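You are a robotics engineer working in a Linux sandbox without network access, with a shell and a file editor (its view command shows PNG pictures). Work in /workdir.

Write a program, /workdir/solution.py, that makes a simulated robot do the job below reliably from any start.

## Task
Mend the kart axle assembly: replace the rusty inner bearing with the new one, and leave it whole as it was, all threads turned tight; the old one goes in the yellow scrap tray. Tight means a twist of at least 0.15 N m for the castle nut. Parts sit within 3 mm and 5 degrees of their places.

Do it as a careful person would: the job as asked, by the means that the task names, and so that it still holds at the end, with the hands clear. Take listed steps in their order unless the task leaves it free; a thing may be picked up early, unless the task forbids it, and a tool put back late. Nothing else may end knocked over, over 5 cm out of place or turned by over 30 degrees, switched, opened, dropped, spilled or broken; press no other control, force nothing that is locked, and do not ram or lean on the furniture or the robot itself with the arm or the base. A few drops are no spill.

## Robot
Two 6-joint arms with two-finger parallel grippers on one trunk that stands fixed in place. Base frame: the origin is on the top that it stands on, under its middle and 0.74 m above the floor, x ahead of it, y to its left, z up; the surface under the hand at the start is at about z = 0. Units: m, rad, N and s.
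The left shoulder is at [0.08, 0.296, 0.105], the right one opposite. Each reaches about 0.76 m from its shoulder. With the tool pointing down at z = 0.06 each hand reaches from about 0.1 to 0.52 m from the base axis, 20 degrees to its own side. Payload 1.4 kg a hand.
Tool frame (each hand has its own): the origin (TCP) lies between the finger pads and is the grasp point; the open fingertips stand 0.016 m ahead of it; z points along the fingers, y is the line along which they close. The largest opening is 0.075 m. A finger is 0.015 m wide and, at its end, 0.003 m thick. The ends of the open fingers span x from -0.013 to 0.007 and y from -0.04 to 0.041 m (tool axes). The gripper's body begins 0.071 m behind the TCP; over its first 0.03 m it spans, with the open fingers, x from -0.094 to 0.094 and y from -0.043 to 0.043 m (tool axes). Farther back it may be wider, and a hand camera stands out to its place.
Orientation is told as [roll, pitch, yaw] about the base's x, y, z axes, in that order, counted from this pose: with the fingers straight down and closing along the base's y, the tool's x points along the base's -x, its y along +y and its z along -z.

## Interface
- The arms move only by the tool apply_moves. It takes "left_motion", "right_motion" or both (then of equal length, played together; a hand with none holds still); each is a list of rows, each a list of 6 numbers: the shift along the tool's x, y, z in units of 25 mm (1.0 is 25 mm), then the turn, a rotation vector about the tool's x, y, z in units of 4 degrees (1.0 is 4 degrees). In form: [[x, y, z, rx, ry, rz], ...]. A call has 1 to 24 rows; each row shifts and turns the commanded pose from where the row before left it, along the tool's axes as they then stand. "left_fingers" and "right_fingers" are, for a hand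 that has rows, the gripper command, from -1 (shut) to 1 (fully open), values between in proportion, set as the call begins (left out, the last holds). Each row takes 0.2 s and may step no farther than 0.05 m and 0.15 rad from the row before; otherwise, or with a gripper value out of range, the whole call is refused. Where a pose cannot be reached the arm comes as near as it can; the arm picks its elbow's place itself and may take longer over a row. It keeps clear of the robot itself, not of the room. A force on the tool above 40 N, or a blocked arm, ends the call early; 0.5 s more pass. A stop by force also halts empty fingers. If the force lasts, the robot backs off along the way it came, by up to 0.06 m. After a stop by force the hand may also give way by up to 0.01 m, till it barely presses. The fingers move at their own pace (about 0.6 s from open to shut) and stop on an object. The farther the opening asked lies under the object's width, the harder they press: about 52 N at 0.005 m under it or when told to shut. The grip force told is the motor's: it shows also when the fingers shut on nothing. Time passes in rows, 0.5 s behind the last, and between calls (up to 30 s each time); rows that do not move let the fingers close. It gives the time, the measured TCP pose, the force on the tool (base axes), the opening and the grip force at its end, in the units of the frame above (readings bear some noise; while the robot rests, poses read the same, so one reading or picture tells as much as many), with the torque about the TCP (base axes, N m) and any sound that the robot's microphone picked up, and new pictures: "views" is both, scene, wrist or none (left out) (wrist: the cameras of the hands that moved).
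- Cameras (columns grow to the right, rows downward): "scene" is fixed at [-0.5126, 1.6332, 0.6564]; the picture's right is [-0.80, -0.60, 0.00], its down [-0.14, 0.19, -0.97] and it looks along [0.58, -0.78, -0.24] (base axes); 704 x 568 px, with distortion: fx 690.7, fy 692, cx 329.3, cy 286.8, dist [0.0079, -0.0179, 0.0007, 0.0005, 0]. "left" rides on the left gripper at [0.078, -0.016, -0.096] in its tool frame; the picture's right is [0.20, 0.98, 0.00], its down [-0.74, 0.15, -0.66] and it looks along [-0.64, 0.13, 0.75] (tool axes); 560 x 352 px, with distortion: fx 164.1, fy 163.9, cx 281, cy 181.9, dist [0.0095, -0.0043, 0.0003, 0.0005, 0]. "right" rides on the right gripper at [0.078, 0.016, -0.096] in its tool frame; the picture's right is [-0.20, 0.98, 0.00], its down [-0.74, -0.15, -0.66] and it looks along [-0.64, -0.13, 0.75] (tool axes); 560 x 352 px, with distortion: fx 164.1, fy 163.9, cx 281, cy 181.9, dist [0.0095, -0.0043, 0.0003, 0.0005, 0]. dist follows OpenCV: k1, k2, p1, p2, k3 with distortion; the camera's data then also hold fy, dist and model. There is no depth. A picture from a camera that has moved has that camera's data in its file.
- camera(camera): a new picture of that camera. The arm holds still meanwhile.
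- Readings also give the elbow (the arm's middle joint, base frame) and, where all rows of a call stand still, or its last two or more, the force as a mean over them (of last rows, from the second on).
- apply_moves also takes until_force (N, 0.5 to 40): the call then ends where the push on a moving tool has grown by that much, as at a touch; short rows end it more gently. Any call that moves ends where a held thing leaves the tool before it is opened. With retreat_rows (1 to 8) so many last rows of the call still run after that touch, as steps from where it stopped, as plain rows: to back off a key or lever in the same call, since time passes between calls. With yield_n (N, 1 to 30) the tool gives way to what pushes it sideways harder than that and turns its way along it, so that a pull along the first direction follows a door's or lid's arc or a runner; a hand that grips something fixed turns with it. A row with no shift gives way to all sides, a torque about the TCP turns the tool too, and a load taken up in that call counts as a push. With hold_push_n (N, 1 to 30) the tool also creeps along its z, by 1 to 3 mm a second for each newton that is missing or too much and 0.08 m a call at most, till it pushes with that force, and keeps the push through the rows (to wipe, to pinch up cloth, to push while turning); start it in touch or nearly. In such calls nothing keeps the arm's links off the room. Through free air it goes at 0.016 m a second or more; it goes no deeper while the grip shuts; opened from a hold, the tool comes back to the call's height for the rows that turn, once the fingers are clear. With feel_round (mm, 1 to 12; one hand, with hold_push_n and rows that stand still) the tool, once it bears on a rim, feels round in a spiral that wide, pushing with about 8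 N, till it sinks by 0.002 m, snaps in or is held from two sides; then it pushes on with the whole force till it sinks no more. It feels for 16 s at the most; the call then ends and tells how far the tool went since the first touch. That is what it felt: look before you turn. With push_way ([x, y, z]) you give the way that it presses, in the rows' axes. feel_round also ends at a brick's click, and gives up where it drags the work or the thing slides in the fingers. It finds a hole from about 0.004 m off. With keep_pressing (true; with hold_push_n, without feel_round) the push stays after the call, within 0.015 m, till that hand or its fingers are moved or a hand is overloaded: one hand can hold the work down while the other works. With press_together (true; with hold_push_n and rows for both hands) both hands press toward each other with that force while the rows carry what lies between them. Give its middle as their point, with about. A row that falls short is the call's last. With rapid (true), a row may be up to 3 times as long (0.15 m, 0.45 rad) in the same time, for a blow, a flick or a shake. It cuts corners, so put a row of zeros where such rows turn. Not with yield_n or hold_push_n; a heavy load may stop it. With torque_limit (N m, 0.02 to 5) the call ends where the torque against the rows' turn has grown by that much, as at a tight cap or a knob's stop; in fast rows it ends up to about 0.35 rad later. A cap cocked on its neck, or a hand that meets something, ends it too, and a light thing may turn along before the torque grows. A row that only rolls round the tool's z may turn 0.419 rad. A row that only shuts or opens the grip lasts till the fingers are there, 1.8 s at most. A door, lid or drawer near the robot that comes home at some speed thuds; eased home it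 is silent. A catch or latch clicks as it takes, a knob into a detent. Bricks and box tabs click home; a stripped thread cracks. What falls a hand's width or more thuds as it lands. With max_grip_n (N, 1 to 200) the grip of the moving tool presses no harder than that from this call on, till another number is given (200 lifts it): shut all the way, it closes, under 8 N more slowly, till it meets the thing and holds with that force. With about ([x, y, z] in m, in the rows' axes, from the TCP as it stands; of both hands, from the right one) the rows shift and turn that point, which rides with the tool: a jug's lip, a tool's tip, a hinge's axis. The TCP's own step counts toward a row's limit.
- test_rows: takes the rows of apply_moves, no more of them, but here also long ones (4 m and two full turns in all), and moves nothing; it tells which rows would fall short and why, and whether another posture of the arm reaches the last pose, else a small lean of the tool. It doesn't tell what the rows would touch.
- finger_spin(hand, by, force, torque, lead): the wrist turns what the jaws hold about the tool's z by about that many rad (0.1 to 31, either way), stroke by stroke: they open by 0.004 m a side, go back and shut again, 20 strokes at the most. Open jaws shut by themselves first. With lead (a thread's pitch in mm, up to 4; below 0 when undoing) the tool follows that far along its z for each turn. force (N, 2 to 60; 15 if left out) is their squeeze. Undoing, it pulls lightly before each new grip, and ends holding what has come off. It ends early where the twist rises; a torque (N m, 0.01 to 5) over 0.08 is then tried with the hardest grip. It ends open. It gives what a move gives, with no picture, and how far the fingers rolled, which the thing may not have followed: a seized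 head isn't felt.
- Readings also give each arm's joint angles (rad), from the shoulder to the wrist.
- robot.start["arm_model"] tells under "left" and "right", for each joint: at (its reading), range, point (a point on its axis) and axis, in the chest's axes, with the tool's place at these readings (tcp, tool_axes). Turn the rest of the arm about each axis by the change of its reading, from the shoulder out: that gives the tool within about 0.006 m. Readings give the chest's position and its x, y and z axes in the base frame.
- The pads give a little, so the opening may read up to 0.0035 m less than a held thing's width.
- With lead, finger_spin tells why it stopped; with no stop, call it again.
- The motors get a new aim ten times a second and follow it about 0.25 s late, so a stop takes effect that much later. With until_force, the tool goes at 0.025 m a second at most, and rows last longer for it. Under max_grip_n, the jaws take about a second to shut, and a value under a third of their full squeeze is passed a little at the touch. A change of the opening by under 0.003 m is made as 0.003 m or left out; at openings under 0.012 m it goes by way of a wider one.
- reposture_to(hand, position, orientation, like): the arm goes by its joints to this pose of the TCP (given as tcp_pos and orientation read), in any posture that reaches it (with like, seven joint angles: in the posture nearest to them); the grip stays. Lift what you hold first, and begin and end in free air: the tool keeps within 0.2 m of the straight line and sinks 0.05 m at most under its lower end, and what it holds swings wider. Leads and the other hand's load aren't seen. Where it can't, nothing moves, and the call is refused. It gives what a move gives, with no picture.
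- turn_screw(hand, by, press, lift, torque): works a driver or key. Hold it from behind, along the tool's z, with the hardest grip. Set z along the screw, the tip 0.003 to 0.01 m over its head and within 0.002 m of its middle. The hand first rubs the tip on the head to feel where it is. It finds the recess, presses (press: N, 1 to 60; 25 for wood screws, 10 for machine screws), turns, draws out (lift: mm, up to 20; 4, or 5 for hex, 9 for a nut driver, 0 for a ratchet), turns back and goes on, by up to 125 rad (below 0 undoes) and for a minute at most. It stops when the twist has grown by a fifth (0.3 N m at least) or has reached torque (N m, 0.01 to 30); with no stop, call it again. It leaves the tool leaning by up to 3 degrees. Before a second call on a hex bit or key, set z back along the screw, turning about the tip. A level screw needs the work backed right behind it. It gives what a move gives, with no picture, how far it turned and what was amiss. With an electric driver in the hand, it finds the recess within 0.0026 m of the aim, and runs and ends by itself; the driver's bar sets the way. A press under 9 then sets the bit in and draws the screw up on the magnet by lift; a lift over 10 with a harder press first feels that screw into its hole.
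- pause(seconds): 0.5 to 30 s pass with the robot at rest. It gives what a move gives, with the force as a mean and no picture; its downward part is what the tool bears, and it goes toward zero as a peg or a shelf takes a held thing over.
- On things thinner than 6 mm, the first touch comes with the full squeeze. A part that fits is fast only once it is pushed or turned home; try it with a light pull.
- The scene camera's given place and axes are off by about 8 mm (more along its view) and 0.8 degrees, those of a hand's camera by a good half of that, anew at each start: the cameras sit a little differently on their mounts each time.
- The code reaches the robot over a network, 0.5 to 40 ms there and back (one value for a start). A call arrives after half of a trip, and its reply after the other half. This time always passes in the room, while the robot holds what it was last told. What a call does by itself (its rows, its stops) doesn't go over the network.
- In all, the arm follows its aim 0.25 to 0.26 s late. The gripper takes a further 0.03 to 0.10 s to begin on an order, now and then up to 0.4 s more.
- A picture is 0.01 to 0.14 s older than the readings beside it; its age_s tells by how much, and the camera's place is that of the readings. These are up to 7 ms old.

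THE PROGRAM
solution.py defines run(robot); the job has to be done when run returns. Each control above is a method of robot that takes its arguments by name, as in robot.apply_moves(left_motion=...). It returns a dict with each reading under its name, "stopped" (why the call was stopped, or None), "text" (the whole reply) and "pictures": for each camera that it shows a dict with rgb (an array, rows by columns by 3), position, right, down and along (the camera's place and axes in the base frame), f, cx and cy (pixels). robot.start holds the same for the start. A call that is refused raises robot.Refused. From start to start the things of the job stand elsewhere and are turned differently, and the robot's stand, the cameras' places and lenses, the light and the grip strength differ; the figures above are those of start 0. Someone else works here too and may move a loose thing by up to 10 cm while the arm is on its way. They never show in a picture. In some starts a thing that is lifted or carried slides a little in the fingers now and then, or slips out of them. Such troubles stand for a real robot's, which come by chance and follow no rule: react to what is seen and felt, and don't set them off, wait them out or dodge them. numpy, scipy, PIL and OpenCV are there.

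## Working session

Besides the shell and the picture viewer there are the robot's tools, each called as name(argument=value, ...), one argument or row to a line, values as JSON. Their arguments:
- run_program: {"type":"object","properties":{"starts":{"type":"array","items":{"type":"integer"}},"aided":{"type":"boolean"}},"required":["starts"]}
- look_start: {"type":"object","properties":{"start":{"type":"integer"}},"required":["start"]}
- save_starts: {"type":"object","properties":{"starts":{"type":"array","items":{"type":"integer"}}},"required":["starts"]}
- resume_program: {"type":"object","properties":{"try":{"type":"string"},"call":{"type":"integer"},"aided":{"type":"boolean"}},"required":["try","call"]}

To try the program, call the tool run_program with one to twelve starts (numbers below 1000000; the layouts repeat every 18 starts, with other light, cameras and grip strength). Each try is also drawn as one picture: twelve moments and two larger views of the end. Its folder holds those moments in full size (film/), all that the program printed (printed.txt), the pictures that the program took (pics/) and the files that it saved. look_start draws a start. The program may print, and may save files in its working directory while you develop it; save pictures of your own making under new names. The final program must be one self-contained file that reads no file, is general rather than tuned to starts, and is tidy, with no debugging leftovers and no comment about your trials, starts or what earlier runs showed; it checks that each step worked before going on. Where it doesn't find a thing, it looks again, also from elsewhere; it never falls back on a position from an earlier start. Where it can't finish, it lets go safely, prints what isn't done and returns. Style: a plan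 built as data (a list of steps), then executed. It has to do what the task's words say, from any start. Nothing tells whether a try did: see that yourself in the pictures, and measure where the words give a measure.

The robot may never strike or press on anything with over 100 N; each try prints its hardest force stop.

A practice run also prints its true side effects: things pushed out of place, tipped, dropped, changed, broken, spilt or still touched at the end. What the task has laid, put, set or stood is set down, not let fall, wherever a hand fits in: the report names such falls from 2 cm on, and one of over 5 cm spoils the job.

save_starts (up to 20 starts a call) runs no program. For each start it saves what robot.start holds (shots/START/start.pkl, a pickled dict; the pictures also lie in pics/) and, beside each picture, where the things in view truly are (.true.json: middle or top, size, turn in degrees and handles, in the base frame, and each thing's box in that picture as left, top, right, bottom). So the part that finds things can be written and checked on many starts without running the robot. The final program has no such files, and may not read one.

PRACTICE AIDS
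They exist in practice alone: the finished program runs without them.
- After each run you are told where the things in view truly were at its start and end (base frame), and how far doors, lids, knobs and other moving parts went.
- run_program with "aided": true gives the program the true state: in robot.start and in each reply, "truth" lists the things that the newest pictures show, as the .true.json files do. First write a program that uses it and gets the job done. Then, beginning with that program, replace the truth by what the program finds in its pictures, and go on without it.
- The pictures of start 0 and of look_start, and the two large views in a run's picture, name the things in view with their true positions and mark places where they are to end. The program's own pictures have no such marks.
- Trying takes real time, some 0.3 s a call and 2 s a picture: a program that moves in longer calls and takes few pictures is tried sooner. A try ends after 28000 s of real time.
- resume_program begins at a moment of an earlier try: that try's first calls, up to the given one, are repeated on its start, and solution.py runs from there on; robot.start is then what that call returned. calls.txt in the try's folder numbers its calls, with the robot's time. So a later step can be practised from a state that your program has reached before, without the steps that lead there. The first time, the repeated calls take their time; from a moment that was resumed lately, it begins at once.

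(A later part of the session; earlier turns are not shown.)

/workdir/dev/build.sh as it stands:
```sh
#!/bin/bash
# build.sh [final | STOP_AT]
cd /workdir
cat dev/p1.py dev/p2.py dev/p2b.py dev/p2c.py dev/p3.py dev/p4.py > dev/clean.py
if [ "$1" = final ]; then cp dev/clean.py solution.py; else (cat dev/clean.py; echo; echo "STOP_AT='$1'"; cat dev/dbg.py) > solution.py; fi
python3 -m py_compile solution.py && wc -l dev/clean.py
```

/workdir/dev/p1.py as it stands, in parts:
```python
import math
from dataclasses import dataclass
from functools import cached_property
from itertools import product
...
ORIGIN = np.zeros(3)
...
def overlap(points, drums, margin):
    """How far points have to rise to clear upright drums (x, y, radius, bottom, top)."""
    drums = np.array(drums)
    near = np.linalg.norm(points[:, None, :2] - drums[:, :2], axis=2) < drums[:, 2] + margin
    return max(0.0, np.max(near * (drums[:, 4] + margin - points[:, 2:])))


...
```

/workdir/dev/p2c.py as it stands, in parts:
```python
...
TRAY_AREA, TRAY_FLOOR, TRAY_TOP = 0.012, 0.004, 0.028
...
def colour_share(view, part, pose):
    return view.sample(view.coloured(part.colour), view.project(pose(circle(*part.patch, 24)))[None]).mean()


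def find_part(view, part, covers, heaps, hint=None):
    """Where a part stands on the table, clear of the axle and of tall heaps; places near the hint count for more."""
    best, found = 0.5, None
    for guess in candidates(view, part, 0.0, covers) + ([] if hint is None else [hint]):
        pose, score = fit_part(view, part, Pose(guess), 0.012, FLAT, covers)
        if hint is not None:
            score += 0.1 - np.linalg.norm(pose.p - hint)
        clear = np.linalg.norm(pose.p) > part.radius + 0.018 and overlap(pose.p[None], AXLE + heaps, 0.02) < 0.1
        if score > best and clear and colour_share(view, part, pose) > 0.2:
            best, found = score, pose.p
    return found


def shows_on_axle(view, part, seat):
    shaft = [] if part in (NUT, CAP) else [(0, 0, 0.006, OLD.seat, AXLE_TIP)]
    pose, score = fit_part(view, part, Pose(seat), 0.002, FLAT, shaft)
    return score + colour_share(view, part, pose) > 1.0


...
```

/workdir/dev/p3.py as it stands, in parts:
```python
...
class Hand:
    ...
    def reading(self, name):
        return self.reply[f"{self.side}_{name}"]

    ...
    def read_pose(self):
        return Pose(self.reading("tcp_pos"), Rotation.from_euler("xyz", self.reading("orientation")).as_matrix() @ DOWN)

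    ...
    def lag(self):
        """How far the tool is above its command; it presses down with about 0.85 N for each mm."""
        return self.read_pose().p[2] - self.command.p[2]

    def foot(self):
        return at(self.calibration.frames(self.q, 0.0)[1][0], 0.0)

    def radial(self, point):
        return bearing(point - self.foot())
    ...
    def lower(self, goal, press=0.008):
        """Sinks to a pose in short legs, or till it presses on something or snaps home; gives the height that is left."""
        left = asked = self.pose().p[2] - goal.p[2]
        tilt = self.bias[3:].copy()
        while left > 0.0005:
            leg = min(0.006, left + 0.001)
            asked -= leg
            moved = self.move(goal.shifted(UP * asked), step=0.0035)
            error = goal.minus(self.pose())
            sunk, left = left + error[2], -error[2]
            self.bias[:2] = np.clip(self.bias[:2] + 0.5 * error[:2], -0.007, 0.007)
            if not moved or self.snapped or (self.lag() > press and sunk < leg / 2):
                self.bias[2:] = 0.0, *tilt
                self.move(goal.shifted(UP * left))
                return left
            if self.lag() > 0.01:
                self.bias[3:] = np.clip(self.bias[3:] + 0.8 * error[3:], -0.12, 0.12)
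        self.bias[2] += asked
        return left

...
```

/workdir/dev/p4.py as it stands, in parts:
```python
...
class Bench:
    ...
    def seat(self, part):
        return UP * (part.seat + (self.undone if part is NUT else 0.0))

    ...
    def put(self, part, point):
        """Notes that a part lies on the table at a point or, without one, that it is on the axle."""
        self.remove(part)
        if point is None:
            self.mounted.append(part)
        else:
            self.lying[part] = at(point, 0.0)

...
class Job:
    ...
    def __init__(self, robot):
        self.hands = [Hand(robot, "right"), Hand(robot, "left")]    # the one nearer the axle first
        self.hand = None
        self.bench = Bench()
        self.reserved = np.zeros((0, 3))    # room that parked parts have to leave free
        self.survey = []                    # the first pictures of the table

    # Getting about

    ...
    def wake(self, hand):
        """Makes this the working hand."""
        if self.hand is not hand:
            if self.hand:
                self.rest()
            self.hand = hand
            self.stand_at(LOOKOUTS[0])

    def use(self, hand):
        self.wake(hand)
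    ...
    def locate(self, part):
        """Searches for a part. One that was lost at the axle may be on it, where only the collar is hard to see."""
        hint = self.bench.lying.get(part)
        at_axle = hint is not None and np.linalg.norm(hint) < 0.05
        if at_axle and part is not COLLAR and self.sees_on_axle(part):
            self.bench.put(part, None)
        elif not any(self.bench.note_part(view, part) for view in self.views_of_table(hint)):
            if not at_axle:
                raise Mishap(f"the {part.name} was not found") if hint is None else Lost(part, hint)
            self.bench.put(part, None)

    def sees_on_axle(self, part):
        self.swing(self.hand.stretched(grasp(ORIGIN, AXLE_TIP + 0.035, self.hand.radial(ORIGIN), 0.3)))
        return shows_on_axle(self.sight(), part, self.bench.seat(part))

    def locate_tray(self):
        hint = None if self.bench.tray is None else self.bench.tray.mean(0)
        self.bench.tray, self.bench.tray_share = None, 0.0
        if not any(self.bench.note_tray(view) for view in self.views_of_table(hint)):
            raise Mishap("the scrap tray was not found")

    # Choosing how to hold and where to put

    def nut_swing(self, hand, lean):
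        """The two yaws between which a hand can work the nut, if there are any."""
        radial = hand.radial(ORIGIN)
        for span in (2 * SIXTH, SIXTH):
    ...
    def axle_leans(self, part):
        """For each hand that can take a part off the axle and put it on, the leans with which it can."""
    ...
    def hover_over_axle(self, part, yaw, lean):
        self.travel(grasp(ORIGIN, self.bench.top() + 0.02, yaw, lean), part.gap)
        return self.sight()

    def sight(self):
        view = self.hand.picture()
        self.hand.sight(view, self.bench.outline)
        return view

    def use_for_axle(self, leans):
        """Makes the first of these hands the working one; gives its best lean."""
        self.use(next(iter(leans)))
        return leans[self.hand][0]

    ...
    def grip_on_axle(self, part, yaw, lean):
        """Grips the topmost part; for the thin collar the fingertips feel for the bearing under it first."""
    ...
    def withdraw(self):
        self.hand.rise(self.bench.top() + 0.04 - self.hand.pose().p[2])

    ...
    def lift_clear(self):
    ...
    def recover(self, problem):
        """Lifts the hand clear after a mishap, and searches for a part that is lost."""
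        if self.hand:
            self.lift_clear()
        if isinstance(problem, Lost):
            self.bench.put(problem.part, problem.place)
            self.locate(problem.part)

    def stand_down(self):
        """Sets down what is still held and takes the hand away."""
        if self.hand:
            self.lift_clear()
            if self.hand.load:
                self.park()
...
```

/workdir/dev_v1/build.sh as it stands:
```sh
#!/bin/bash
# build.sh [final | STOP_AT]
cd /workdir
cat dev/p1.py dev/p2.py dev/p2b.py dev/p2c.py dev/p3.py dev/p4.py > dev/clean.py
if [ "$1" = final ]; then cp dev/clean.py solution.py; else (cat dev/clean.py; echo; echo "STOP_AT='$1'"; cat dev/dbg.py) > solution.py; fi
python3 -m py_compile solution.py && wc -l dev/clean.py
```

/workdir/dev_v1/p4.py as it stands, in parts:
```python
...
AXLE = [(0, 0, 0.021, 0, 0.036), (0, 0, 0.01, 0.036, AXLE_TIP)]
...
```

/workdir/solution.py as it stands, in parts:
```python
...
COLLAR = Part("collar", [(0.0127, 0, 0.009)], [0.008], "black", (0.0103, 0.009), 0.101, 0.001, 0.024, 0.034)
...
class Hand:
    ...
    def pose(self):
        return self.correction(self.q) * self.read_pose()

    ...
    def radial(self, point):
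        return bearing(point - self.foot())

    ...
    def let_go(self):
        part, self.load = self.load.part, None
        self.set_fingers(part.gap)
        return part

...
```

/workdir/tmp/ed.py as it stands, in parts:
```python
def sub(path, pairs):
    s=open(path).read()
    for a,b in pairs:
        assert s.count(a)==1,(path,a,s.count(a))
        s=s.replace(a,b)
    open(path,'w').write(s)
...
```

View /workdir/tmp/s.png

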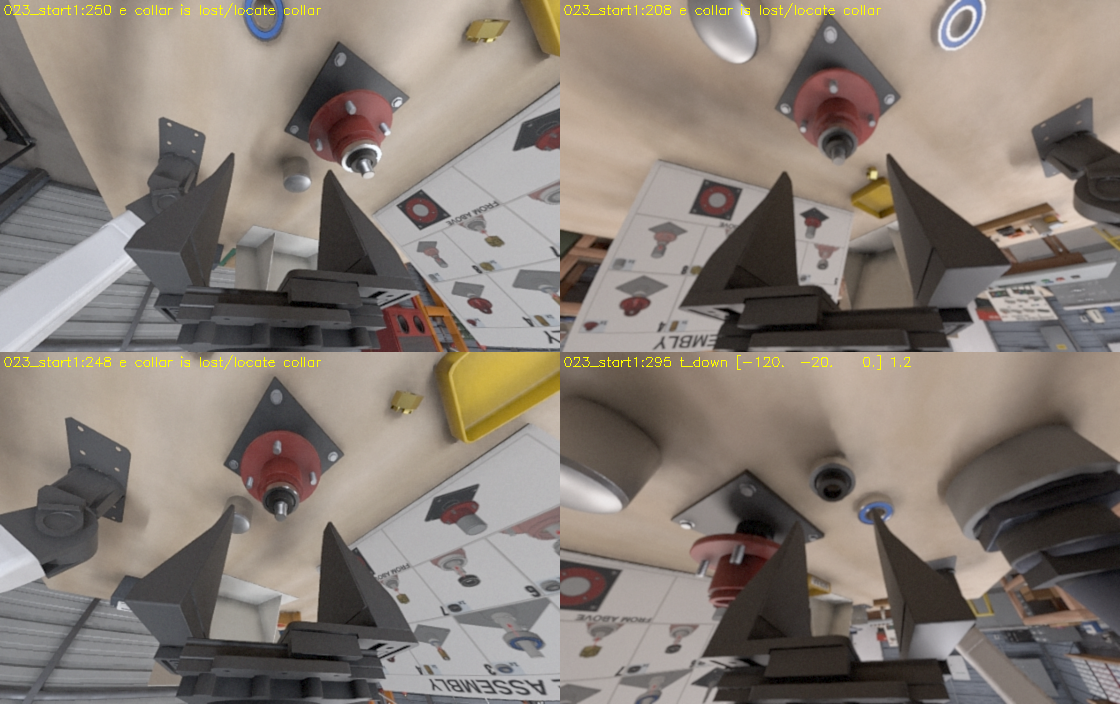

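```bash
cd /workdir && for s in 9 14 17; do grep -h DROP runs/023_start$s/printed.txt | cut -c1-130; python3 tmp/summ.py 023_start$s | grep -E 'collar|castle|---'; done
```

```text
DROP ('dust cap', 'axle') #51 [ -0.2   0.3 139.4] [('dust cap', [0.214, 0.031, 0.112], 0)]
DROP ('castle nut', 'axle') #186 [  0.9  -0.2 147. ] [('castle nut', [0.374, 0.106, 0.008], 180)]
DROP ('collar', 'axle') #211 [ -0.7   0.3 147.3] [('axle collar', [0.215, 0.03, 0.106], 0)]
DROP ('outer bearing', 'axle') #315 [ -1.2   0.6 130.6] [('flanged oute', [0.215, 0.03, 0.093], 0)]
DROP ('hub', 'axle') #359 [-2.1  2.3 84.1] [('kart hub', [0.215, 0.03, 0.066], 0)]
DROP ('spacer', 'axle') #408 [ -1.6   2.  104.4] [('bearing spac', [0.215, 0.03, 0.066], 0)]
DROP ('rusty bearing', 'axle') #452 [ 0.8  0.2 99.5] [('rusty inner ', [0.215, 0.03, 0.042], 0)]
--- 023_start9
set_aside castle nut   #84   201s s0.83 NF NF NT THUD !!#188'the castle nut is lost') s0.87 on-0.04 f(+159.7,+77.3)0.77
set_aside collar       #193  140s s0.83 L7.3 !!#213'the collar is lost') f- f- f- f- f- f- f- f- s0.94 s0.95 s0.92 s0.91 s0.68 s0.88 s0.92 f- f- f- f- f- f- f- f- s0.9 L7.6 spot([-100. 60. 0.],-1.3656) L12.0 f(+2.2,-0.2)0.82
DROP ('dust cap', 'axle') #47 [ -1.3  -1.  140.4] [('dust cap', [0.314, -0.121, 0.112], 0)]
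DROP ('castle nut', 'axle') #172 [  0.3  -0.1 147.4] [('castle nut', [0.315, -0.12, 0.127], 0)]
DROP ('collar', 'axle') #219 [  1.5   2.8 146.8] [('axle collar', [0.318, -0.117, 0.122], 54)]
DROP ('outer bearing', 'axle') #319 [ -0.6   1.5 139. ] [('flanged oute', [0.315, -0.12, 0.093], 0)]
DROP ('hub', 'axle') #364 [-0.3  0.9 81.7] [('kart hub', [0.316, -0.119, 0.066], 0)]
DROP ('spacer', 'axle') #414 [  0.9   1.2 108.2] [('bearing spac', [0.315, -0.12, 0.066], 0)]
DROP ('rusty bearing', 'axle') #458 [ 0.3  0.5 82.3] [('rusty inner ', [0.315, -0.12, 0.042], 0)]
--- 023_start14
set_aside castle nut   #81   221s s0.85 NF NF NT !!#174'the castle nut is lost') s0.89 on1.71 s0.85 NT spot([ -20. -120. 0.],0.2492) L11.4 f(-7.0,-3.8)0.76
set_aside collar       #199  147s s0.94 L7.2 !!#221'the collar is lost') f- f- f- f- f- f- f- f- s0.9 s0.92 s0.95 s0.84 s0.77 s0.76 s0.85 f- f- f- f- f- f- f- f- s0.91 L7.3 spot([-100. 60. 0.],1.0313) L11.1 f(+3.8,-6.8)0.87
DROP ('dust cap', 'axle') #52 [  0.5  -1.5 133.9] [('dust cap', [0.314, 0.081, 0.112], 0)]
DROP ('castle nut', 'axle') #198 [  0.6   0.7 145.8] [('castle nut', [0.499, 0.202, 0.008], 0)]
DROP ('collar', 'axle') #222 [  0.7   0.6 147.7] [('axle collar', [0.315, 0.08, 0.106], 0)]
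DROP ('outer bearing', 'axle') #328 [  1.1  -0.2 133.1] [('flanged oute', [0.315, 0.08, 0.093], 0)]
DROP ('hub', 'axle') #373 [ 0.7 -1.3 82.5] [('kart hub', [0.316, 0.079, 0.066], 0)]
DROP ('spacer', 'axle') #426 [-2.3  0.4 97.2] [('bearing spac', [0.315, 0.08, 0.066], 0)]
DROP ('rusty bearing', 'axle') #480 [-1.3  1.2 84.9] [('rusty inner ', [0.315, 0.08, 0.042], 0)]
--- 023_start17
set_aside castle nut   #83   219s s0.88 NF NF NF NT !!#200'the castle nut is lost') s0.88 on-0.05 f(+183.3,+122.5)0.72
set_aside collar       #205  145s s0.88 L6.8 !!#224'the collar is lost') f- f- f- f- f- f- f- f- s0.97 s1.0 s0.96 s0.9 s0.75 s0.89 s0.95 f- f- f- f- f- f- f- f- s0.85 L6.9 spot([-100. -60. 0.],-1.1019) L10.6 f(+0.3,-1.8)0.85
```

```bash
cd /workdir && cat tmp/ed.py && cat > tmp/e30.py <<'EOF'
exec(open('tmp/ed.py').read())
sub('dev/p4.py',[
('''        """Searches for a part. One that was lost at the axle may be on it, where only the collar is hard to see."""
''','''        """Searches for a part; one that was lost at the axle may be on it."""
'''),
('if at_axle and part is not COLLAR and self.sees_on_axle(part):','if at_axle and (self.feels_on_axle(part) if part is COLLAR else self.sees_on_axle(part)):'),
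('''        return shows_on_axle(self.sight(), part, self.bench.seat(part))

''','''        return shows_on_axle(self.sight(), part, self.bench.seat(part))

    def feels_on_axle(self, part):
        lean = self.use_for_axle(self.axle_leans(part))
        hand, yaw = self.hand, self.hand.radial(ORIGIN)
        self.hover_over_axle(part, yaw, lean)
        with suppress(Mishap):
            self.grip_on_axle(part, yaw, lean)
        felt = hand.load and hand.let_go()
        self.withdraw()
        return bool(felt)

'''),
('''        if self.hand:
            self.lift_clear()
        if isinstance(problem, Lost):
            self.bench.put(problem.part, problem.place)
            self.locate(problem.part)
''','''        if isinstance(problem, Lost):
            self.bench.put(problem.part, problem.place)
            self.missing = problem.part
        if self.hand:
            self.lift_clear()
        if self.missing:
            self.locate(self.missing)
            self.missing = None
'''),
('''        self.survey = []                    # the first pictures of the table
''','''        self.survey = []                    # the first pictures of the table
        self.missing = None                 # a part that is lost and not yet found again
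'''),
])
sub('dev/p1.py',[('import math\n','import math\nfrom contextlib import suppress\n')])
sub('dev/p2c.py',[
('''    """Where a part stands on the table, clear of the axle and of tall heaps; places near the hint count for more."""''',
 '''    """Where a part stands on the table, clear of other things; places near the hint count for more."""'''),
('''        clear = np.linalg.norm(pose.p) > part.radius + 0.018 and overlap(pose.p[None], AXLE + heaps, 0.02) < 0.1
''','''        clear = (np.linalg.norm(pose.p) > part.radius + 0.018 and overlap(pose.p[None], AXLE + heaps, 0.02) < 0.1
                 and overlap(pose.p[None], [drum for drum in covers if drum[4] != TRAY_TOP], 0.002) < 0.01)
'''),
])
EOF
python3 tmp/e30.py && dev/build.sh "" && echo "DROPS=[(n,'table') for n in ['dust cap','castle nut','collar','outer bearing','hub','spacer','new bearing']]+[('collar','axle')]; LIFT={('collar','axle'):(0.03,0.045)}; STOP_AT=''" >> solution.py && cat dev/x3.py >> solution.py && python3 -m py_compile solution.py
```

```text
def sub(path, pairs):
    s=open(path).read()
    for a,b in pairs:
        assert s.count(a)==1,(path,a,s.count(a))
        s=s.replace(a,b)
    open(path,'w').write(s)
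def between(path,a,b):
    s=open(path).read(); i=s.index(a); j=s.index(b,i) if b else len(s); return s[i:j]
1661 dev/clean.py
```

```bash
cd /workdir && cat > tmp/e31.py <<'EOF'
exec(open('tmp/ed.py').read())
sub('dev/p2c.py',[
('''        clear = (np.linalg.norm(pose.p) > part.radius + 0.018 and overlap(pose.p[None], AXLE + heaps, 0.02) < 0.1
                 and overlap(pose.p[None], [drum for drum in covers if drum[4] != TRAY_TOP], 0.002) < 0.01)
        if score > best and clear and colour_share(view, part, pose) > 0.2:
''','''        clear = overlap(pose.p[None], AXLE + heaps, 0.02) < 0.1 and overlap(pose.p[None], covers, 0.002) < 0.01
        if score > best and clear and np.linalg.norm(pose.p) > part.radius + 0.018 and colour_share(view, part, pose) > 0.2:
'''),
])
EOF
python3 tmp/e31.py && dev/build.sh "" && echo "DROPS=[(n,'table') for n in ['dust cap','castle nut','collar','outer bearing','hub','spacer','new bearing']]+[('collar','axle')]; LIFT={('collar','axle'):(0.03,0.045)}; STOP_AT=''" >> solution.py && cat dev/x3.py >> solution.py && python3 -m py_compile solution.py
```

```text
1660 dev/clean.py
```

run_program(
  starts=[1,11,16,6],
  aided=true,
)

```text
start 1: the program ran to its end; ended at 1167 s after 972 calls; force stops 0; side effects: none; picture: runs/024_start1/film.png
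truly, at the start (base frame, m): new bearing middle [0.124, -0.026, 0.006], turned 114.0 degrees; kart hub middle [0.265, -0.07, 0.066], turned -90.0 degrees; dust cap middle [0.265, -0.07, 0.11], turned -90.0 degrees; yellow scrap tray top [0.37, 0.15, 0.004], turned -90.0 degrees; yellow scrap tray middle [0.37, 0.15, 0.014], turned -90.0 degrees; new spark plug middle [0.288, 0.565, 0.049], turned 180.0 degrees; reed block middle [0.222, 0.565, 0.027], turned 180.0 degrees; carton leaflet middle [0.49, -0.571, 0.133], turned 0.0 degrees; parts block middle [0.21, 0.565, 0.013], turned 180.0 degrees; motor leaflet middle [0.59, 0.391, 0.133], turned 180.0 degrees; small carburetor middle [0.135, 0.565, 0.064], turned 180.0 degrees; kart axle leaflet middle [0.601, -0.028, 0.133], turned -79.0 degrees; filter dish middle [0.3, 0.665, 0.006], turned 180.0 degrees; pleated filter middle [0.21, 0.665, 0.014], turned 180.0 degrees; filter cover middle [0.12, 0.655, 0.005], turned 180.0 degrees
truly, at the end (base frame, m): new bearing middle [0.265, -0.07, 0.042], turned 85.0 degrees; kart hub middle [0.264, -0.07, 0.066], turned -89.0 degrees; dust cap middle [0.264, -0.07, 0.11], turned -99.0 degrees; rusty inner bearing middle [0.374, 0.154, 0.01], turned -84.0 degrees; yellow scrap tray top [0.37, 0.15, 0.004], turned -90.0 degrees; yellow scrap tray middle [0.37, 0.15, 0.014], turned -90.0 degrees; new spark plug middle [0.288, 0.565, 0.049], turned 180.0 degrees; reed block middle [0.222, 0.565, 0.027], turned 180.0 degrees; small carburetor middle [0.135, 0.565, 0.064], turned 180.0 degrees; parts block middle [0.21, 0.565, 0.013], turned 180.0 degrees; motor leaflet middle [0.59, 0.391, 0.133], turned 180.0 degrees; carton leaflet middle [0.49, -0.571, 0.133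], turned 0.0 degrees
DROP ('collar', 'axle') #186 [  1.2  -0.4 146.8] [('axle collar', [0.265, -0.07, 0.106], 0)]
[295s #188] set_aside collar: Lost('the collar is lost')
DROP ('new bearing', 'table') #353 [-103.9   37.6   66.8] [('new bearing', [0.144, -0.04, 0.006], 0), ('new spark pl', [0.288, 0.565, 0.049], 0)]
[478s #355] mount new bearing: Lost('the new bearing is lost')
DROP ('spacer', 'table') #426 [ 84.7 -51.8  67.5] [('bearing spac', [0.381, -0.154, 0.018], 0)]
[548s #428] mount spacer: Lost('the spacer is lost')
DROP ('hub', 'table') #498 [-23.4  93.9  67.8] [('kart hub', [0.211, 0.04, 0.028], 0)]
[617s #500] mount hub: Lost('the hub is lost')
[633s #518] mount hub: Mishap('the fingers met something beside the hub')
DROP ('outer bearing', 'table') #593 [ 93.3 -16.   72.3] [('flanged oute', [0.385, -0.093, 0.008], 0)]
[706s #595] mount outer bearing: Lost('the outer bearing is lost')
[721s #611] mount outer bearing: Lost('the outer bearing is lost')
DROP ('collar', 'table') #663 [ 43.  -72.   72.1] [('axle collar', [0.317, -0.175, 0.005], 0)]
[775s #665] mount collar: Lost('the collar is lost')
DROP ('castle nut', 'table') #730 [-96.1 -11.4  60.2] [('castle nut', [0.143, -0.091, 0.008], 0)]
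[844s #732] screw castle nut: Lost('the castle nut is lost')
DROP ('dust cap', 'table') #901 [  1.4 -87.6  72.5] [('dust cap', [0.259, -0.199, 0.025], 0)]
[1121s #903] press dust cap: Lost('the dust cap is lost')
end 1167s calls 946 cpu 52 [('r', True), ('l', False)]

start 11: the program ran to its end; ended at 1593 s after 1424 calls; force stops 0; side effects: none; picture: runs/024_start11/film.png
truly, at the start (base frame, m): kart hub middle [0.315, 0.03, 0.066], turned -90.0 degrees; dust cap middle [0.315, 0.03, 0.11], turned -90.0 degrees; yellow scrap tray top [0.42, 0.25, 0.004], turned -90.0 degrees; yellow scrap tray middle [0.42, 0.25, 0.014], turned -90.0 degrees; carton leaflet middle [0.54, -0.471, 0.133], turned 0.0 degrees; kart axle leaflet middle [0.597, 0.044, 0.133], turned -94.0 degrees; motor leaflet middle [0.64, 0.491, 0.133], turned 180.0 degrees; new spark plug middle [0.338, 0.665, 0.049], turned 180.0 degrees; label feeder middle [0.23, -0.654, 0.038], turned 0.0 degrees; reed block middle [0.272, 0.665, 0.027], turned 180.0 degrees; parts block middle [0.26, 0.665, 0.013], turned 180.0 degrees; small returns carton left top flap middle [0.43, -0.695, 0.01], turned to 0.0 degrees (shut 90.0, open 0.0); small carburetor middle [0.185, 0.665, 0.064], turned 180.0 degrees
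truly, at the end (base frame, m): kart hub middle [0.316, 0.03, 0.066], turned -91.0 degrees; flanged outer bearing middle [0.315, 0.03, 0.093], turned -90.0 degrees; axle collar middle [0.315, 0.03, 0.106], turned -81.0 degrees; castle nut middle [0.315, 0.03, 0.118], turned -32.0 degrees; dust cap middle [0.315, 0.152, 0.025], turned -164.0 degrees; rusty inner bearing middle [0.425, 0.25, 0.01], turned -52.0 degrees; yellow scrap tray top [0.421, 0.25, 0.004], turned -90.0 degrees; yellow scrap tray middle [0.421, 0.25, 0.014], turned -90.0 degrees; carton leaflet middle [0.54, -0.471, 0.133], turned 0.0 degrees
truly, parts that move: small returns carton left top flap turns from 90 (shut) to 0 (open) degrees: 0 at the start, 0 to 0 on the way, 0 at the end
DROP ('collar', 'axle') #314 [  0.    0.7 148.6] [('axle collar', [0.315, 0.03, 0.106], 0)]
[398s #316] set_aside collar: Lost('the collar is lost')
DROP ('new bearing', 'table') #491 [-135.5  -42.9   59.9] [('new bearing', [0.153, -0.011, 0.006], 0)]
[590s #493] mount new bearing: Lost('the new bearing is lost')
DROP ('spacer', 'table') #573 [-112.3 -116.8   50.7] [('bearing spac', [0.172, -0.101, 0.018], 0)]
[669s #575] mount spacer: Lost('the spacer is lost')
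[681s #588] mount spacer: Mishap('the fingers met something beside the spacer')
DROP ('hub', 'table') #650 [-85.2 124.7  68.8] [('kart hub', [0.189, 0.191, 0.028], 0)]
[744s #652] mount hub: Lost('the hub is lost')
DROP ('outer bearing', 'table') #738 [102.3  15.9  68.4] [('flanged oute', [0.431, 0.056, 0.008], 0)]
[830s #740] mount outer bearing: Lost('the outer bearing is lost')
DROP ('collar', 'table') #810 [-36.9 -69.1  80.6] [('axle collar', [0.257, -0.065, 0.005], 0)]
[897s #812] mount collar: Lost('the collar is lost')
[909s #824] mount collar: Mishap('the fingers met something beside the collar')
[919s #835] mount collar: Mishap('the fingers met something beside the collar')
[931s #849] mount collar: Mishap('the fingers met something beside the collar')
[975s #897] screw castle nut: Mishap('the fingers met something beside the castle nut')
[987s #910] screw castle nut: Mishap('the fingers met something beside the castle nut')
DROP ('castle nut', 'table') #931 [-82.   12.2  81.3] [('castle nut', [0.202, 0.053, 0.008], 0)]
[1009s #933] screw castle nut: Lost('the castle nut is lost')
DROP ('dust cap', 'table') #1227 [ 2.2 97.1 70.8] [('dust cap', [0.225, 0.2, 0.025], 180)]
[1382s #1229] press dust cap: Lost('the dust cap is lost')
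[1445s #1276] press dust cap: Mishap('the dust cap does not go on')
[1504s #1321] press dust cap: Mishap('the dust cap does not go on')
[1518s #1334] press dust cap: Lost('the dust cap is lost')
[1569s #1372] press dust cap: Mishap('the dust cap does not go on')
[1584s #1386] press dust cap: Lost('the dust cap is lost')
Stopped: the dust cap is lost. Not done: press on the dust cap; take the hands clear
end 1593s calls 1389 cpu 75 [('l', True), ('r', False)]

start 16: the program ran to its end; ended at 1195 s after 946 calls; force stops 0; side effects: none; picture: runs/024_start16/film.png
truly, at the start (base frame, m): new bearing middle [0.085, -0.146, 0.006], turned 140.0 degrees; kart hub middle [0.215, -0.12, 0.066], turned -90.0 degrees; dust cap middle [0.215, -0.12, 0.11], turned -90.0 degrees; yellow scrap tray top [0.32, 0.1, 0.004], turned -90.0 degrees; yellow scrap tray middle [0.32, 0.1, 0.014], turned -90.0 degrees; motor leaflet middle [0.54, 0.341, 0.133], turned 180.0 degrees; kart axle leaflet middle [0.532, -0.031, 0.133], turned -78.0 degrees; carton leaflet middle [0.44, -0.621, 0.133], turned 0.0 degrees; new spark plug middle [0.238, 0.515, 0.049], turned 180.0 degrees; reed block middle [0.172, 0.515, 0.027], turned 180.0 degrees; parts block middle [0.16, 0.515, 0.013], turned 180.0 degrees; finned cylinder middle [0.653, 0.526, 0.026], turned -174.0 degrees; small carburetor middle [0.085, 0.515, 0.064], turned 180.0 degrees
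truly, at the end (base frame, m): new bearing middle [0.215, -0.12, 0.042], turned -167.0 degrees; bearing spacer tube middle [0.215, -0.12, 0.066], turned -74.0 degrees; kart hub middle [0.216, -0.12, 0.066], turned -91.0 degrees; axle collar middle [0.215, -0.12, 0.106], turned -97.0 degrees; dust cap middle [0.216, -0.12, 0.11], turned -117.0 degrees; rusty inner bearing middle [0.324, 0.103, 0.01], turned -80.0 degrees; yellow scrap tray top [0.32, 0.1, 0.004], turned -90.0 degrees; new spark plug middle [0.238, 0.515, 0.049], turned 180.0 degrees; motor leaflet middle [0.54, 0.341, 0.133], turned 180.0 degrees; reed block middle [0.172, 0.515, 0.027], turned 180.0 degrees; yellow scrap tray middle [0.32, 0.1, 0.014], turned -90.0 degrees; parts block middle [0.16, 0.515, 0.013], turned 180.0 degrees; small carburetor middle [0.085, 0.515, 0.064], turned 180.0 degrees; kart axle leaflet middle [0.532, -0.031, 0.133], turned -78.0 degrees
DROP ('collar', 'axle') #170 [ -2.2  -1.2 145.3] [('axle collar', [0.215, -0.12, 0.106], 0)]
[293s #172] set_aside collar: Lost('the collar is lost')
DROP ('new bearing', 'table') #366 [-104.7  -22.    60.1] [('new bearing', [0.085, -0.139, 0.006], 0)]
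[520s #368] mount new bearing: Lost('the new bearing is lost')
DROP ('spacer', 'table') #434 [109.3   0.3  61.9] [('bearing spac', [0.334, -0.123, 0.018], 0)]
[598s #436] mount spacer: Lost('the spacer is lost')
DROP ('hub', 'table') #504 [-18.2 119.7  76.1] [('kart hub', [0.176, 0.024, 0.028], 0)]
[666s #506] mount hub: Lost('the hub is lost')
DROP ('outer bearing', 'table') #589 [-61.2  58.7  66.9] [('flanged oute', [0.127, -0.041, 0.008], 0)]
[753s #591] mount outer bearing: Lost('the outer bearing is lost')
DROP ('collar', 'table') #639 [ 83.6 -64.2  55.5] [('axle collar', [0.313, -0.204, 0.005], 0)]
[803s #641] mount collar: Lost('the collar is lost')
DROP ('castle nut', 'table') #695 [-97.3  37.4  55.4] [('castle nut', [0.095, -0.082, 0.008], 0)]
[858s #697] screw castle nut: Lost('the castle nut is lost')
DROP ('dust cap', 'table') #860 [ 34.5 -93.   68.5] [('dust cap', [0.248, -0.244, 0.025], 0)]
[1131s #862] press dust cap: Lost('the dust cap is lost')
end 1195s calls 914 cpu 62 [('r', True), ('l', True)]

start 6: the program ran to its end; ended at 1219 s after 1037 calls; force stops 0; side effects: none; picture: runs/024_start6/film.png
truly, at the start (base frame, m): new bearing middle [0.203, -0.173, 0.006], turned 59.0 degrees; kart hub middle [0.215, -0.02, 0.066], turned -90.0 degrees; dust cap middle [0.215, -0.02, 0.11], turned -90.0 degrees; yellow scrap tray top [0.32, 0.2, 0.004], turned -90.0 degrees; yellow scrap tray middle [0.32, 0.2, 0.014], turned -90.0 degrees; motor leaflet middle [0.54, 0.441, 0.133], turned 180.0 degrees; carton leaflet middle [0.44, -0.521, 0.133], turned 0.0 degrees; kart axle leaflet middle [0.52, -0.041, 0.133], turned -98.0 degrees; new spark plug middle [0.238, 0.615, 0.049], turned 180.0 degrees; reed block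 middle [0.172, 0.615, 0.027], turned 180.0 degrees; parts block middle [0.16, 0.615, 0.013], turned 180.0 degrees; finned cylinder middle [0.653, 0.626, 0.026], turned -174.0 degrees; small carburetor middle [0.085, 0.615, 0.064], turned 180.0 degrees
truly, at the end (base frame, m): new bearing middle [0.215, -0.02, 0.042], turned 45.0 degrees; kart hub middle [0.215, -0.02, 0.066], turned -89.0 degrees; dust cap middle [0.215, -0.02, 0.11], turned -91.0 degrees; rusty inner bearing middle [0.322, 0.203, 0.01], turned -89.0 degrees; yellow scrap tray top [0.32, 0.2, 0.004], turned -90.0 degrees; yellow scrap tray middle [0.32, 0.2, 0.014], turned -90.0 degrees; carton leaflet middle [0.44, -0.521, 0.133], turned 0.0 degrees; motor leaflet middle [0.54, 0.441, 0.133], turned 180.0 degrees; new spark plug middle [0.238, 0.615, 0.049], turned 180.0 degrees; kart axle leaflet middle [0.52, -0.041, 0.133], turned -98.0 degrees
DROP ('collar', 'axle') #181 [  1.4   1.1 146.3] [('axle collar', [0.215, -0.02, 0.106], 0)]
[294s #183] set_aside collar: Lost('the collar is lost')
DROP ('new bearing', 'table') #345 [ -11.5 -143.6   53. ] [('new bearing', [0.2, -0.174, 0.006], 0), ('new spark pl', [0.238, 0.615, 0.049], 0)]
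[477s #347] mount new bearing: Lost('the new bearing is lost')
DROP ('spacer', 'table') #410 [  3.3 -70.6  77.8] [('bearing spac', [0.21, -0.125, 0.018], 0)]
[543s #412] mount spacer: Lost('the spacer is lost')
DROP ('hub', 'table') #481 [-37.8  98.1  71.8] [('kart hub', [0.152, 0.1, 0.028], 0)]
[610s #483] mount hub: Lost('the hub is lost')
DROP ('outer bearing', 'table') #555 [-86.8 -12.5  73.3] [('flanged oute', [0.094, -0.047, 0.008], 0)]
[680s #557] mount outer bearing: Lost('the outer bearing is lost')
DROP ('collar', 'table') #616 [ 49.7 -79.4  64.6] [('axle collar', [0.271, -0.125, 0.005], 0)]
[738s #618] mount collar: Lost('the collar is lost')
DROP ('castle nut', 'table') #666 [-51.9 -89.6  50.4] [('castle nut', [0.152, -0.129, 0.008], 0)]
[788s #668] screw castle nut: Lost('the castle nut is lost')
DROP ('dust cap', 'table') #965 [104.1  -5.4  68. ] [('dust cap', [0.338, -0.019, 0.025], 0)]
[1169s #967] press dust cap: Lost('the dust cap is lost')
end 1219s calls 1014 cpu 55 [('r', True), ('l', False)]
```

```bash
cd /workdir && python3 tmp/summ.py 024_start11 024_start1 | grep -E '^(---|mount|screw|press|align)'; grep -nE '^(8[12][0-9]|83[0-5]) |^#' runs/024_start11/trace.txt | sed -n '/^[0-9]*:812 /,/^[0-9]*:835 /p' | cut -c1-200
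```

```text
--- 024_start11
mount new bearing      #470   76s f(+0.2,-2.4)0.86 L9.7 !!#493'the new bearing is lost') f(-26.2,+0.2)0.89 f(-0.5,-1.5)0.84 L9.5 L7.4 s1.0 on1.47
mount spacer           #544   81s f(-44.3,-77.0)0.88 f(+0.2,-0.5)0.92 L-1.2 !!#575'the spacer is lost') f(-30.7,-15.4)0.91 f(+0.5,-1.4)0.92 L18.9 !!#588'the fingers met something beside the spacer' f(-0.1,-0.1)0.9 L-0.8 L6.3 s1.0 on1.76
mount hub              #630   72s f(+1.0,+1.2)0.75 L-0.9 !!#652'the hub is lost') f(-39.8,+37.3)0.69 f(-0.9,-1.1)0.79 L-1.3 L4.1 s0.88 on1.59
align hub              #702   18s s0.92 studs39.5 L-0.1 s0.8 studs44.5
mount outer bearing    #722   61s f(+0.0,+2.2)0.7 L-1.6 !!#740'the outer bearing is lost') f(+12.0,+9.0)0.75 f(+0.5,+0.9)0.74 L-3.6 L9.8 s0.77 on1.64
mount collar           #786   89s f(+1.9,+1.2)0.81 L8.5 !!#812'the collar is lost') f(-22.3,-25.7)0.85 f(+0.2,-1.9)0.84 L17.7 !!#824'the fingers met something beside the collar' f(-1.0,-0.6)0.85 L18.4 !!#835'the fingers met something beside the collar' f(+0.7,-0.7)0.87 L17.9 !!#849'the fingers met something beside the collar' f(+0.2,+0.3)0.87 L8.2 L6.7 s0.75 on1
screw castle nut       #884  392s f(+0.8,+0.8)0.73 L24.8 !!#897'the fingers met something beside the castle  f(+1.1,-0.7)0.69 L24.2 !!#910'the fingers met something beside the castle  f(+1.1,+0.1)0.65 L9.3 !!#933'the castle nut is lost') f(-30.7,+10.8)0.82 f(-0.8,-1.0)0.73 L9.2 L6.5 STOP#1196 TT s0.82 on1.54
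press dust cap         #1202 229s f(-0.8,+0.5)0.67 L-1.2 !!#1229'the dust cap is lost') f- f- f- f(-89.1,+73.0)0.65 f(+0.3,+0.5)0.63 REACH#1250 L4.1 L45.1 RF !!#1276'the dust cap does not go on') spot([ 0. 120. 0.],-0.5028) L8.6 f(-0.2,+1.0)0.65 f(-0.2,+1.7)0.62 L-1.3 L46.2 RF !!#1321'the dust cap does not go on') spot([ 0. 120. 0.],-0.5028) L9.9 f- !!#1334'the 
--- 024_start1
mount new bearing      #335   75s f(+2.6,-0.5)0.84 L7.7 !!#355'the new bearing is lost') f(-16.7,-7.9)0.93 f(+0.7,+1.4)0.84 L7.3 L6.3 s1.0 on1.53
mount spacer           #411   66s f(+0.4,-0.2)0.93 L-0.2 !!#428'the spacer is lost') f(+30.5,-31.5)0.91 f(+0.3,+1.7)0.93 L-2.6 L5.6 s0.98 on1.63
mount hub              #482   87s f(+1.0,-0.4)0.8 L-1.9 !!#500'the hub is lost') f(-28.4,+18.8)0.82 f(+0.8,+0.7)0.8 L12.1 !!#518'the fingers met something beside the hub') f(+0.7,+0.3)0.81 L-0.2 L4.4 s0.85 on1.64
align hub              #574    2s s0.93 studs46.5
mount outer bearing    #576   69s f(-0.4,-0.4)0.81 L-1.3 !!#595'the outer bearing is lost') f(+26.9,-6.4)0.78 f(+0.7,-0.5)0.8 L-2.9 !!#611'the outer bearing is lost') f(-23.8,-61.9)0.78 f(+1.5,+1.6)0.84 L-0.4 L6.3 s0.84 on1.78
mount collar           #645   68s f(-2.0,-1.5)0.81 L7.7 !!#665'the collar is lost') f(+8.8,-32.5)0.83 f- f(-3.0,-1.0)0.83 f- L7.5 L30.6 RT L7.1 s0.89 on1.50
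screw castle nut       #711  275s f(-0.1,-0.1)0.71 L7.8 !!#732'the castle nut is lost') f(-24.5,-10.0)0.87 f(+0.3,+2.0)0.72 L7.8 L11.5 RT L6.0 STOP#873 TT s0.97 on1.44
press dust cap         #881   62s f(-1.3,-0.5)0.71 L-0.8 !!#903'the dust cap is lost') f(-7.9,-40.2)0.75 f(+0.0,+0.4)0.72 L-1.2 L8.0 SNAP L6.5 s0.86 on1.87
1055:812 l 897.1 at [-36.6 -69.2 100.6] [-55.1  16.7] lag [-0.3  0.3  1.9] [-0.1 -0.1  0.1] F [-2.3, 5.5, -2.6] Tz 0.0 w 34.0 rows 1 
1056:# !!!! mount collar Lost('the collar is lost')
1057:# > recover the collar is lost
1058:813 l 898.5 at [-36.2 -65.9 151.6] [-54.9  17.1] lag [0.6 3.2 6.1] [-0.3 -0.3  0.2] F [-1.9, 1.9, -2.3] Tz 0.04 w 34.0 rows 4 
1059:# >> locate collar
1060:814 l 899.9 at [-47.  -50.4 171.7] [-54.9  13.5] lag [ 1.1  2.2 11.1] [-1.6 -1.3  0.2] F [-1.2, 0.1, 0.4] Tz 0.0 w 75.0 rows 4 
1061:815 l picture
1062:#   find collar view 815 hint [-36.5 -69.    0. ] -> [-58.8 -94.7   0. ] 0.85
1063:# > pick_up collar lr
1064:# >> lift collar lr
1065:#   = is_allowed P[-59.7 -93.1  78.2][-59.5  17.2] P[-59.7 -93.1  18.2][-59.5  17.2] -> True
1066:#   = choose_grip collar [-58.8 -94.7   0. ] lr -> (left,-1.0388,0.3)
1067:816 l 902.5 at [-54.9 -88.7  80.4] [-58.7  18.5] lag [ 3.3  3.4 13.7] [-1.2 -0.5  0.6] F [1.9, -2.5, 1.4] Tz 0.03 w 33.4 rows 8 
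1068:817 l picture
1069:#   find collar view 817 hint [-58.8 -94.7   0. ] -> [-58.6 -96.6   0. ] 0.84
1070:# >>> close_on collar [-58.6 -96.6   0. ] -1.0388 0.3
1071:818 l 904.1 at [-55.6 -93.   47.1] [-59.   18.5] lag [ 4.   2.  15.3] [-1.1 -0.8  0.6] F [0.2, -0.4, 2.6] Tz 0.01 w 33.4 rows 4 
1072:819 l 905.0 at [-58.9 -93.9  32.9] [-59.5  17.6] lag [ 3.9  2.7 14.2] [-1.2 -1.   0.5] F [0.2, -0.9, 1.8] Tz 0.0 w 33.4 rows 2 
1073:820 l 905.8 at [-60.3 -94.   28.7] [-59.4  17. ] lag [ 3.   3.6 11.5] [-1.  -0.9  0.5] F [-0.9, 2.8, 0.8] Tz -0.01 w 33.4 rows 1 
1074:821 l 906.5 at [-60.2 -94.   29. ] [-59.4  16.9] lag [2.5 4.4 9.8] [-0.7 -0.8  0.6] F [-1.6, 4.8, -1.5] Tz -0.04 w 33.4 rows 1 
1075:822 l 907.2 at [-59.7 -95.   30.3] [-59.6  17. ] lag [2.6 4.3 9.4] [-0.6 -0.9  0.5] F [-1.5, 1.9, -0.3] Tz 0.04 w 33.4 rows 1 
1076:823 l 908.2 at [-58.7 -97.3  27.9] [-59.6  17.4] lag [ 3.5  1.9 13.8] [-1.  -1.   0.5] F [-2.3, 3.3, 0.3] Tz 0.03 w 33.4 rows 2 
1077:824 l 908.9 at [-61.3 -92.7  30. ] [-59.6  16.1] lag [1.4 5.5 2.4] [ 0.2 -0.4  0.5] F [-1.3, 1.6, -2.8] Tz 0.01 w 33.4 rows 1 
1078:#   = lower P[-59.6 -95.   10.2][-59.5  17.2] -> 0.0177
1079:# !! close_on collar [-58.6 -96.6   0. ] -1.0388 0.3 Mishap('the fingers met something beside the collar')
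1080:# !! lift collar lr Mishap('the fingers met something beside the collar')
1081:# !! pick_up collar lr Mishap('the fingers met something beside the collar')
1082:# !!!! mount collar Mishap('the fingers met something beside the collar')
1083:# > recover the fingers met something beside the collar
1084:825 l 910.0 at [-62.4 -91.3  69.9] [-59.5  15. ] lag [2.  4.5 0.2] [ 0.2 -0.3  0.6] F [-1.9, 3.4, -2.8] Tz 0.03 w 33.4 rows 3 
1085:# > pick_up collar lr
1086:# >> lift collar lr
1087:#   = is_allowed P[-60.2 -94.   78.3][-59.6  22.9] P[-60.2 -94.   18.3][-59.6  22.9] -> True
1088:#   = choose_grip collar [-58.6 -96.6   0. ] lr -> (left,-1.0409,0.4)
1089:826 l 911.6 at [-62.2 -93.5  71.6] [-59.6  23.2] lag [-0.3  1.4  5.2] [-0.3 -0.1  0.3] F [1.9, -3.0, 2.3] Tz -0.01 w 33.4 rows 4 
1090:827 l picture
1091:#   find collar view 827 hint [-58.6 -96.6   0. ] -> [-59.6 -97.2   0. ] 0.85
1092:# >>> close_on collar [-59.6 -97.2   0. ] -1.0409 0.4
1093:828 l 913.1 at [-60.6 -94.1  47.1] [-59.6  24.4] lag [ 0.8  0.5 15.3] [-1.3 -0.7  0.1] F [-0.5, -0.2, 2.2] Tz 0.05 w 33.4 rows 4 
1094:829 l 914.0 at [-59.9 -93.1  31.7] [-59.4  22.9] lag [ 0.8  1.4 13.1] [-1.  -0.5  0.1] F [-0.1, -0.8, 1.9] Tz 0.05 w 33.4 rows 2 
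1095:830 l 914.8 at [-59.9 -92.9  30.3] [-59.4  22.7] lag [ 1.7  2.7 12.1] [-0.9 -0.5  0.3] F [-2.2, 2.6, 0.5] Tz 0.01 w 33.4 rows 1 
1096:831 l 915.5 at [-61.3 -93.7  30.2] [-59.7  22.7] lag [ 2.2  3.7 11.2] [-0.7 -0.4  0.4] F [-1.7, 1.4, 0.9] Tz 0.02 w 33.4 rows 1 
1097:832 l 916.2 at [-60.8 -94.3  30.4] [-59.7  22.8] lag [ 2.6  3.7 10.5] [-0.7 -0.4  0.3] F [-2.3, 3.3, -0.5] Tz 0.0 w 33.4 rows 1 
1098:833 l 917.0 at [-61.  -94.4  30.5] [-59.6  22.8] lag [ 2.6  3.8 10. ] [-0.6 -0.4  0.4] F [-0.6, 3.1, -0.7] Tz -0.02 w 33.4 rows 1 
1099:834 l 917.9 at [-60.  -96.9  28.7] [-59.6  23.5] lag [ 3.6  1.3 14.8] [-1.2 -0.7  0.4] F [-0.2, 0.2, 0.9] Tz -0.01 w 33.4 rows 2 
1100:835 l 918.6 at [-62.7 -91.4  30.2] [-59.6  21.7] lag [1.5 5.9 1.7] [0.4 0.1 0.4] F [0.2, 1.0, -3.1] Tz -0.01 w 33.4 rows 1 
```

```bash
cd /workdir && cat > tmp/lowers.py <<'EOF'
import re,sys,glob,numpy as np
np.set_printoptions(suppress=True,linewidth=200,precision=1)
def parse(run):
    out=[];rows=[];step=''
    for l in open(f'{run}/trace.txt'):
        if l.startswith('# ====='): step=l[8:].strip()
        if l[0]!='#' and ' at ' in l:
            v=re.findall(r'\[(.*?)\]',l); f=lambda s:[float(x) for x in s.replace(',',' ').split()]
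            rows.append(dict(n=int(l.split()[0]),p=f(v[0]),lag=f(v[2])[2],F=f(v[4])[2],rows=int(re.search(r'rows (\d+)',l)[1]),side=l.split()[1]))
        elif '= lower' in l:
            left=float(l.split('->')[1])*1000
            out.append((run,step,left,rows[-14:]))
    return out
if __name__=='__main__':
    L=[x for r in sorted(glob.glob('runs/02[234]_*')) for x in parse(r)]
    from collections import defaultdict
    free=defaultdict(list); con=defaultdict(list)
    for run,step,left,rows in L:
        z=np.array([r['p'][2] for r in rows]); lag=np.array([r['lag'] for r in rows]); F=np.array([r['F'] for r in rows]); c=z-lag
        for i in range(1,len(rows)):
            dc=c[i-1]-c[i]; dz=z[i-1]-z[i]
            if 5<dc<7 and dz>0.85*dc: free[run].append((lag[i],F[i]))
        if c[-1]>c[-2]+3: con[run].append((lag[-2],F[-2]))
    for r in free:
        a=np.array(free[r]); b=np.array(con[r])
        print(r[5:],'free lag',np.percentile(a[:,0],[0,50,100]),'F',np.percentile(a[:,1],[0,50,100]),'| stop lag',np.percentile(b[:,0],[0,50,90]),'F',np.percentile(b[:,1],[0,10,50,90]))
EOF
python3 tmp/lowers.py
```

```text
022_start11 free lag [-2.2  2.2  5.5] F [-0.3  1.4  2.7] | stop lag [ 8.5 14.9 15.7] F [ 3.7  4.5  7.7 10. ]
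022_start12 free lag [-8.   2.   6.4] F [-2.   1.4  5. ] | stop lag [ 8.1 11.2 13.4] F [ 5.8  6.4  8.6 13.5]
022_start14 free lag [-9.   1.5  5.7] F [-2.4  1.4  3.9] | stop lag [ 8.3 10.6 12.4] F [ 2.5  7.2  9.2 12.1]
022_start16 free lag [-0.6  1.2  2.6] F [0.6 1.7 2.7] | stop lag [ 8.  12.5 13.7] F [ 6.4  7.1 10.  11.4]
022_start19 free lag [-9.1  1.6  5.1] F [-3.8  1.5  3.5] | stop lag [ 8.1 11.1 13.4] F [ 6.2  6.6  8.6 12.7]
022_start2 free lag [-18.3   0.8   5.8] F [-2.5  1.2  4.2] | stop lag [ 8.3 11.2 13.5] F [ 5.8  6.   7.8 12.5]
022_start21 free lag [-9.2  0.   6.9] F [-4.5  1.3  3.1] | stop lag [ 8.4 11.5 13.8] F [ 3.3  5.7 10.1 12.6]
022_start23 free lag [-17.2   0.7   7.9] F [-2.2  1.1  5. ] | stop lag [ 8.4 10.5 13.5] F [ 5.4  6.1  7.5 10.2]
022_start26 free lag [-19.9  -1.4   6. ] F [-4.5  1.4  4.7] | stop lag [ 8.  11.3 13.9] F [ 5.2  6.5  8.3 11.4]
022_start27 free lag [-8.6  1.   6.4] F [-2.3  1.4  3.8] | stop lag [ 8.1 11.2 13.6] F [ 6.1  6.3  8.2 14. ]
022_start34 free lag [-5.3  0.7  5.7] F [-3.1  1.3  4. ] | stop lag [ 8.  12.  13.8] F [ 5.1  6.   8.7 12.3]
022_start35 free lag [-10.4   0.7   5.9] F [-2.2  1.3  3.4] | stop lag [ 8.  10.6 12.8] F [ 3.4  5.7  8.5 11.3]
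023_start1 free lag [-3.6  3.9  8.7] F [-2.3  1.4  3.6] | stop lag [10.5 13.2 13.7] F [ 1.1  4.   8.4 14.1]
023_start14 free lag [-1.2  2.3 10.7] F [-1.1  1.6  3.4] | stop lag [ 8.3 10.2 13.3] F [ 5.5  5.7  7.6 13.8]
023_start17 free lag [-2.7  2.  10.7] F [-1.1  1.5  3.7] | stop lag [ 8.1 10.8 15.8] F [2.2 5.  7.3 8.9]
023_start9 free lag [-0.8  4.1  8.1] F [-0.5  1.2  2.7] | stop lag [10.4 12.4 13.4] F [ 5.2  5.5  8.2 11.6]
024_start1 free lag [-6.8  3.1 11. ] F [-2.   1.4  3.7] | stop lag [ 8.  10.4 13.3] F [ 1.1  5.3  8.  10.3]
024_start11 free lag [-9.1  2.5 12.3] F [-2.2  1.3  3.4] | stop lag [ 4.6 12.  14.4] F [ 0.3  1.   7.7 11. ]
024_start16 free lag [-4.8  3.3 10.2] F [-4.2  1.3  3.9] | stop lag [ 8.2 10.9 14.4] F [ 2.6  5.3  8.6 11.2]
024_start6 free lag [-15.    3.2  10.1] F [-3.9  1.6  4.2] | stop lag [ 8.2 10.3 12.7] F [ 3.8  6.4  7.7 11.8]
```

```bash
cd /workdir && cat > tmp/e32.py <<'EOF'
exec(open('tmp/ed.py').read())
sub('dev/p3.py',[
('''        return self.read_pose().p[2] - self.command.p[2]
''','''        return self.read_pose().p[2] - self.command.p[2]

    def presses(self, lag):
        """Whether the tool is held up by this much; unless the force shows it too, friction is allowed for."""
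        return self.lag() > lag + (0.0 if self.reading("force")[2] > 3.5 else 0.01)
'''),
('(self.lag() > press and sunk < leg / 2)','(self.presses(press) and sunk < leg / 2)'),
('            if self.lag() > 0.01:\n','            if self.presses(0.01):\n'),
])
EOF
python3 tmp/e32.py && dev/build.sh ""
```

```text
1664 dev/clean.py
```

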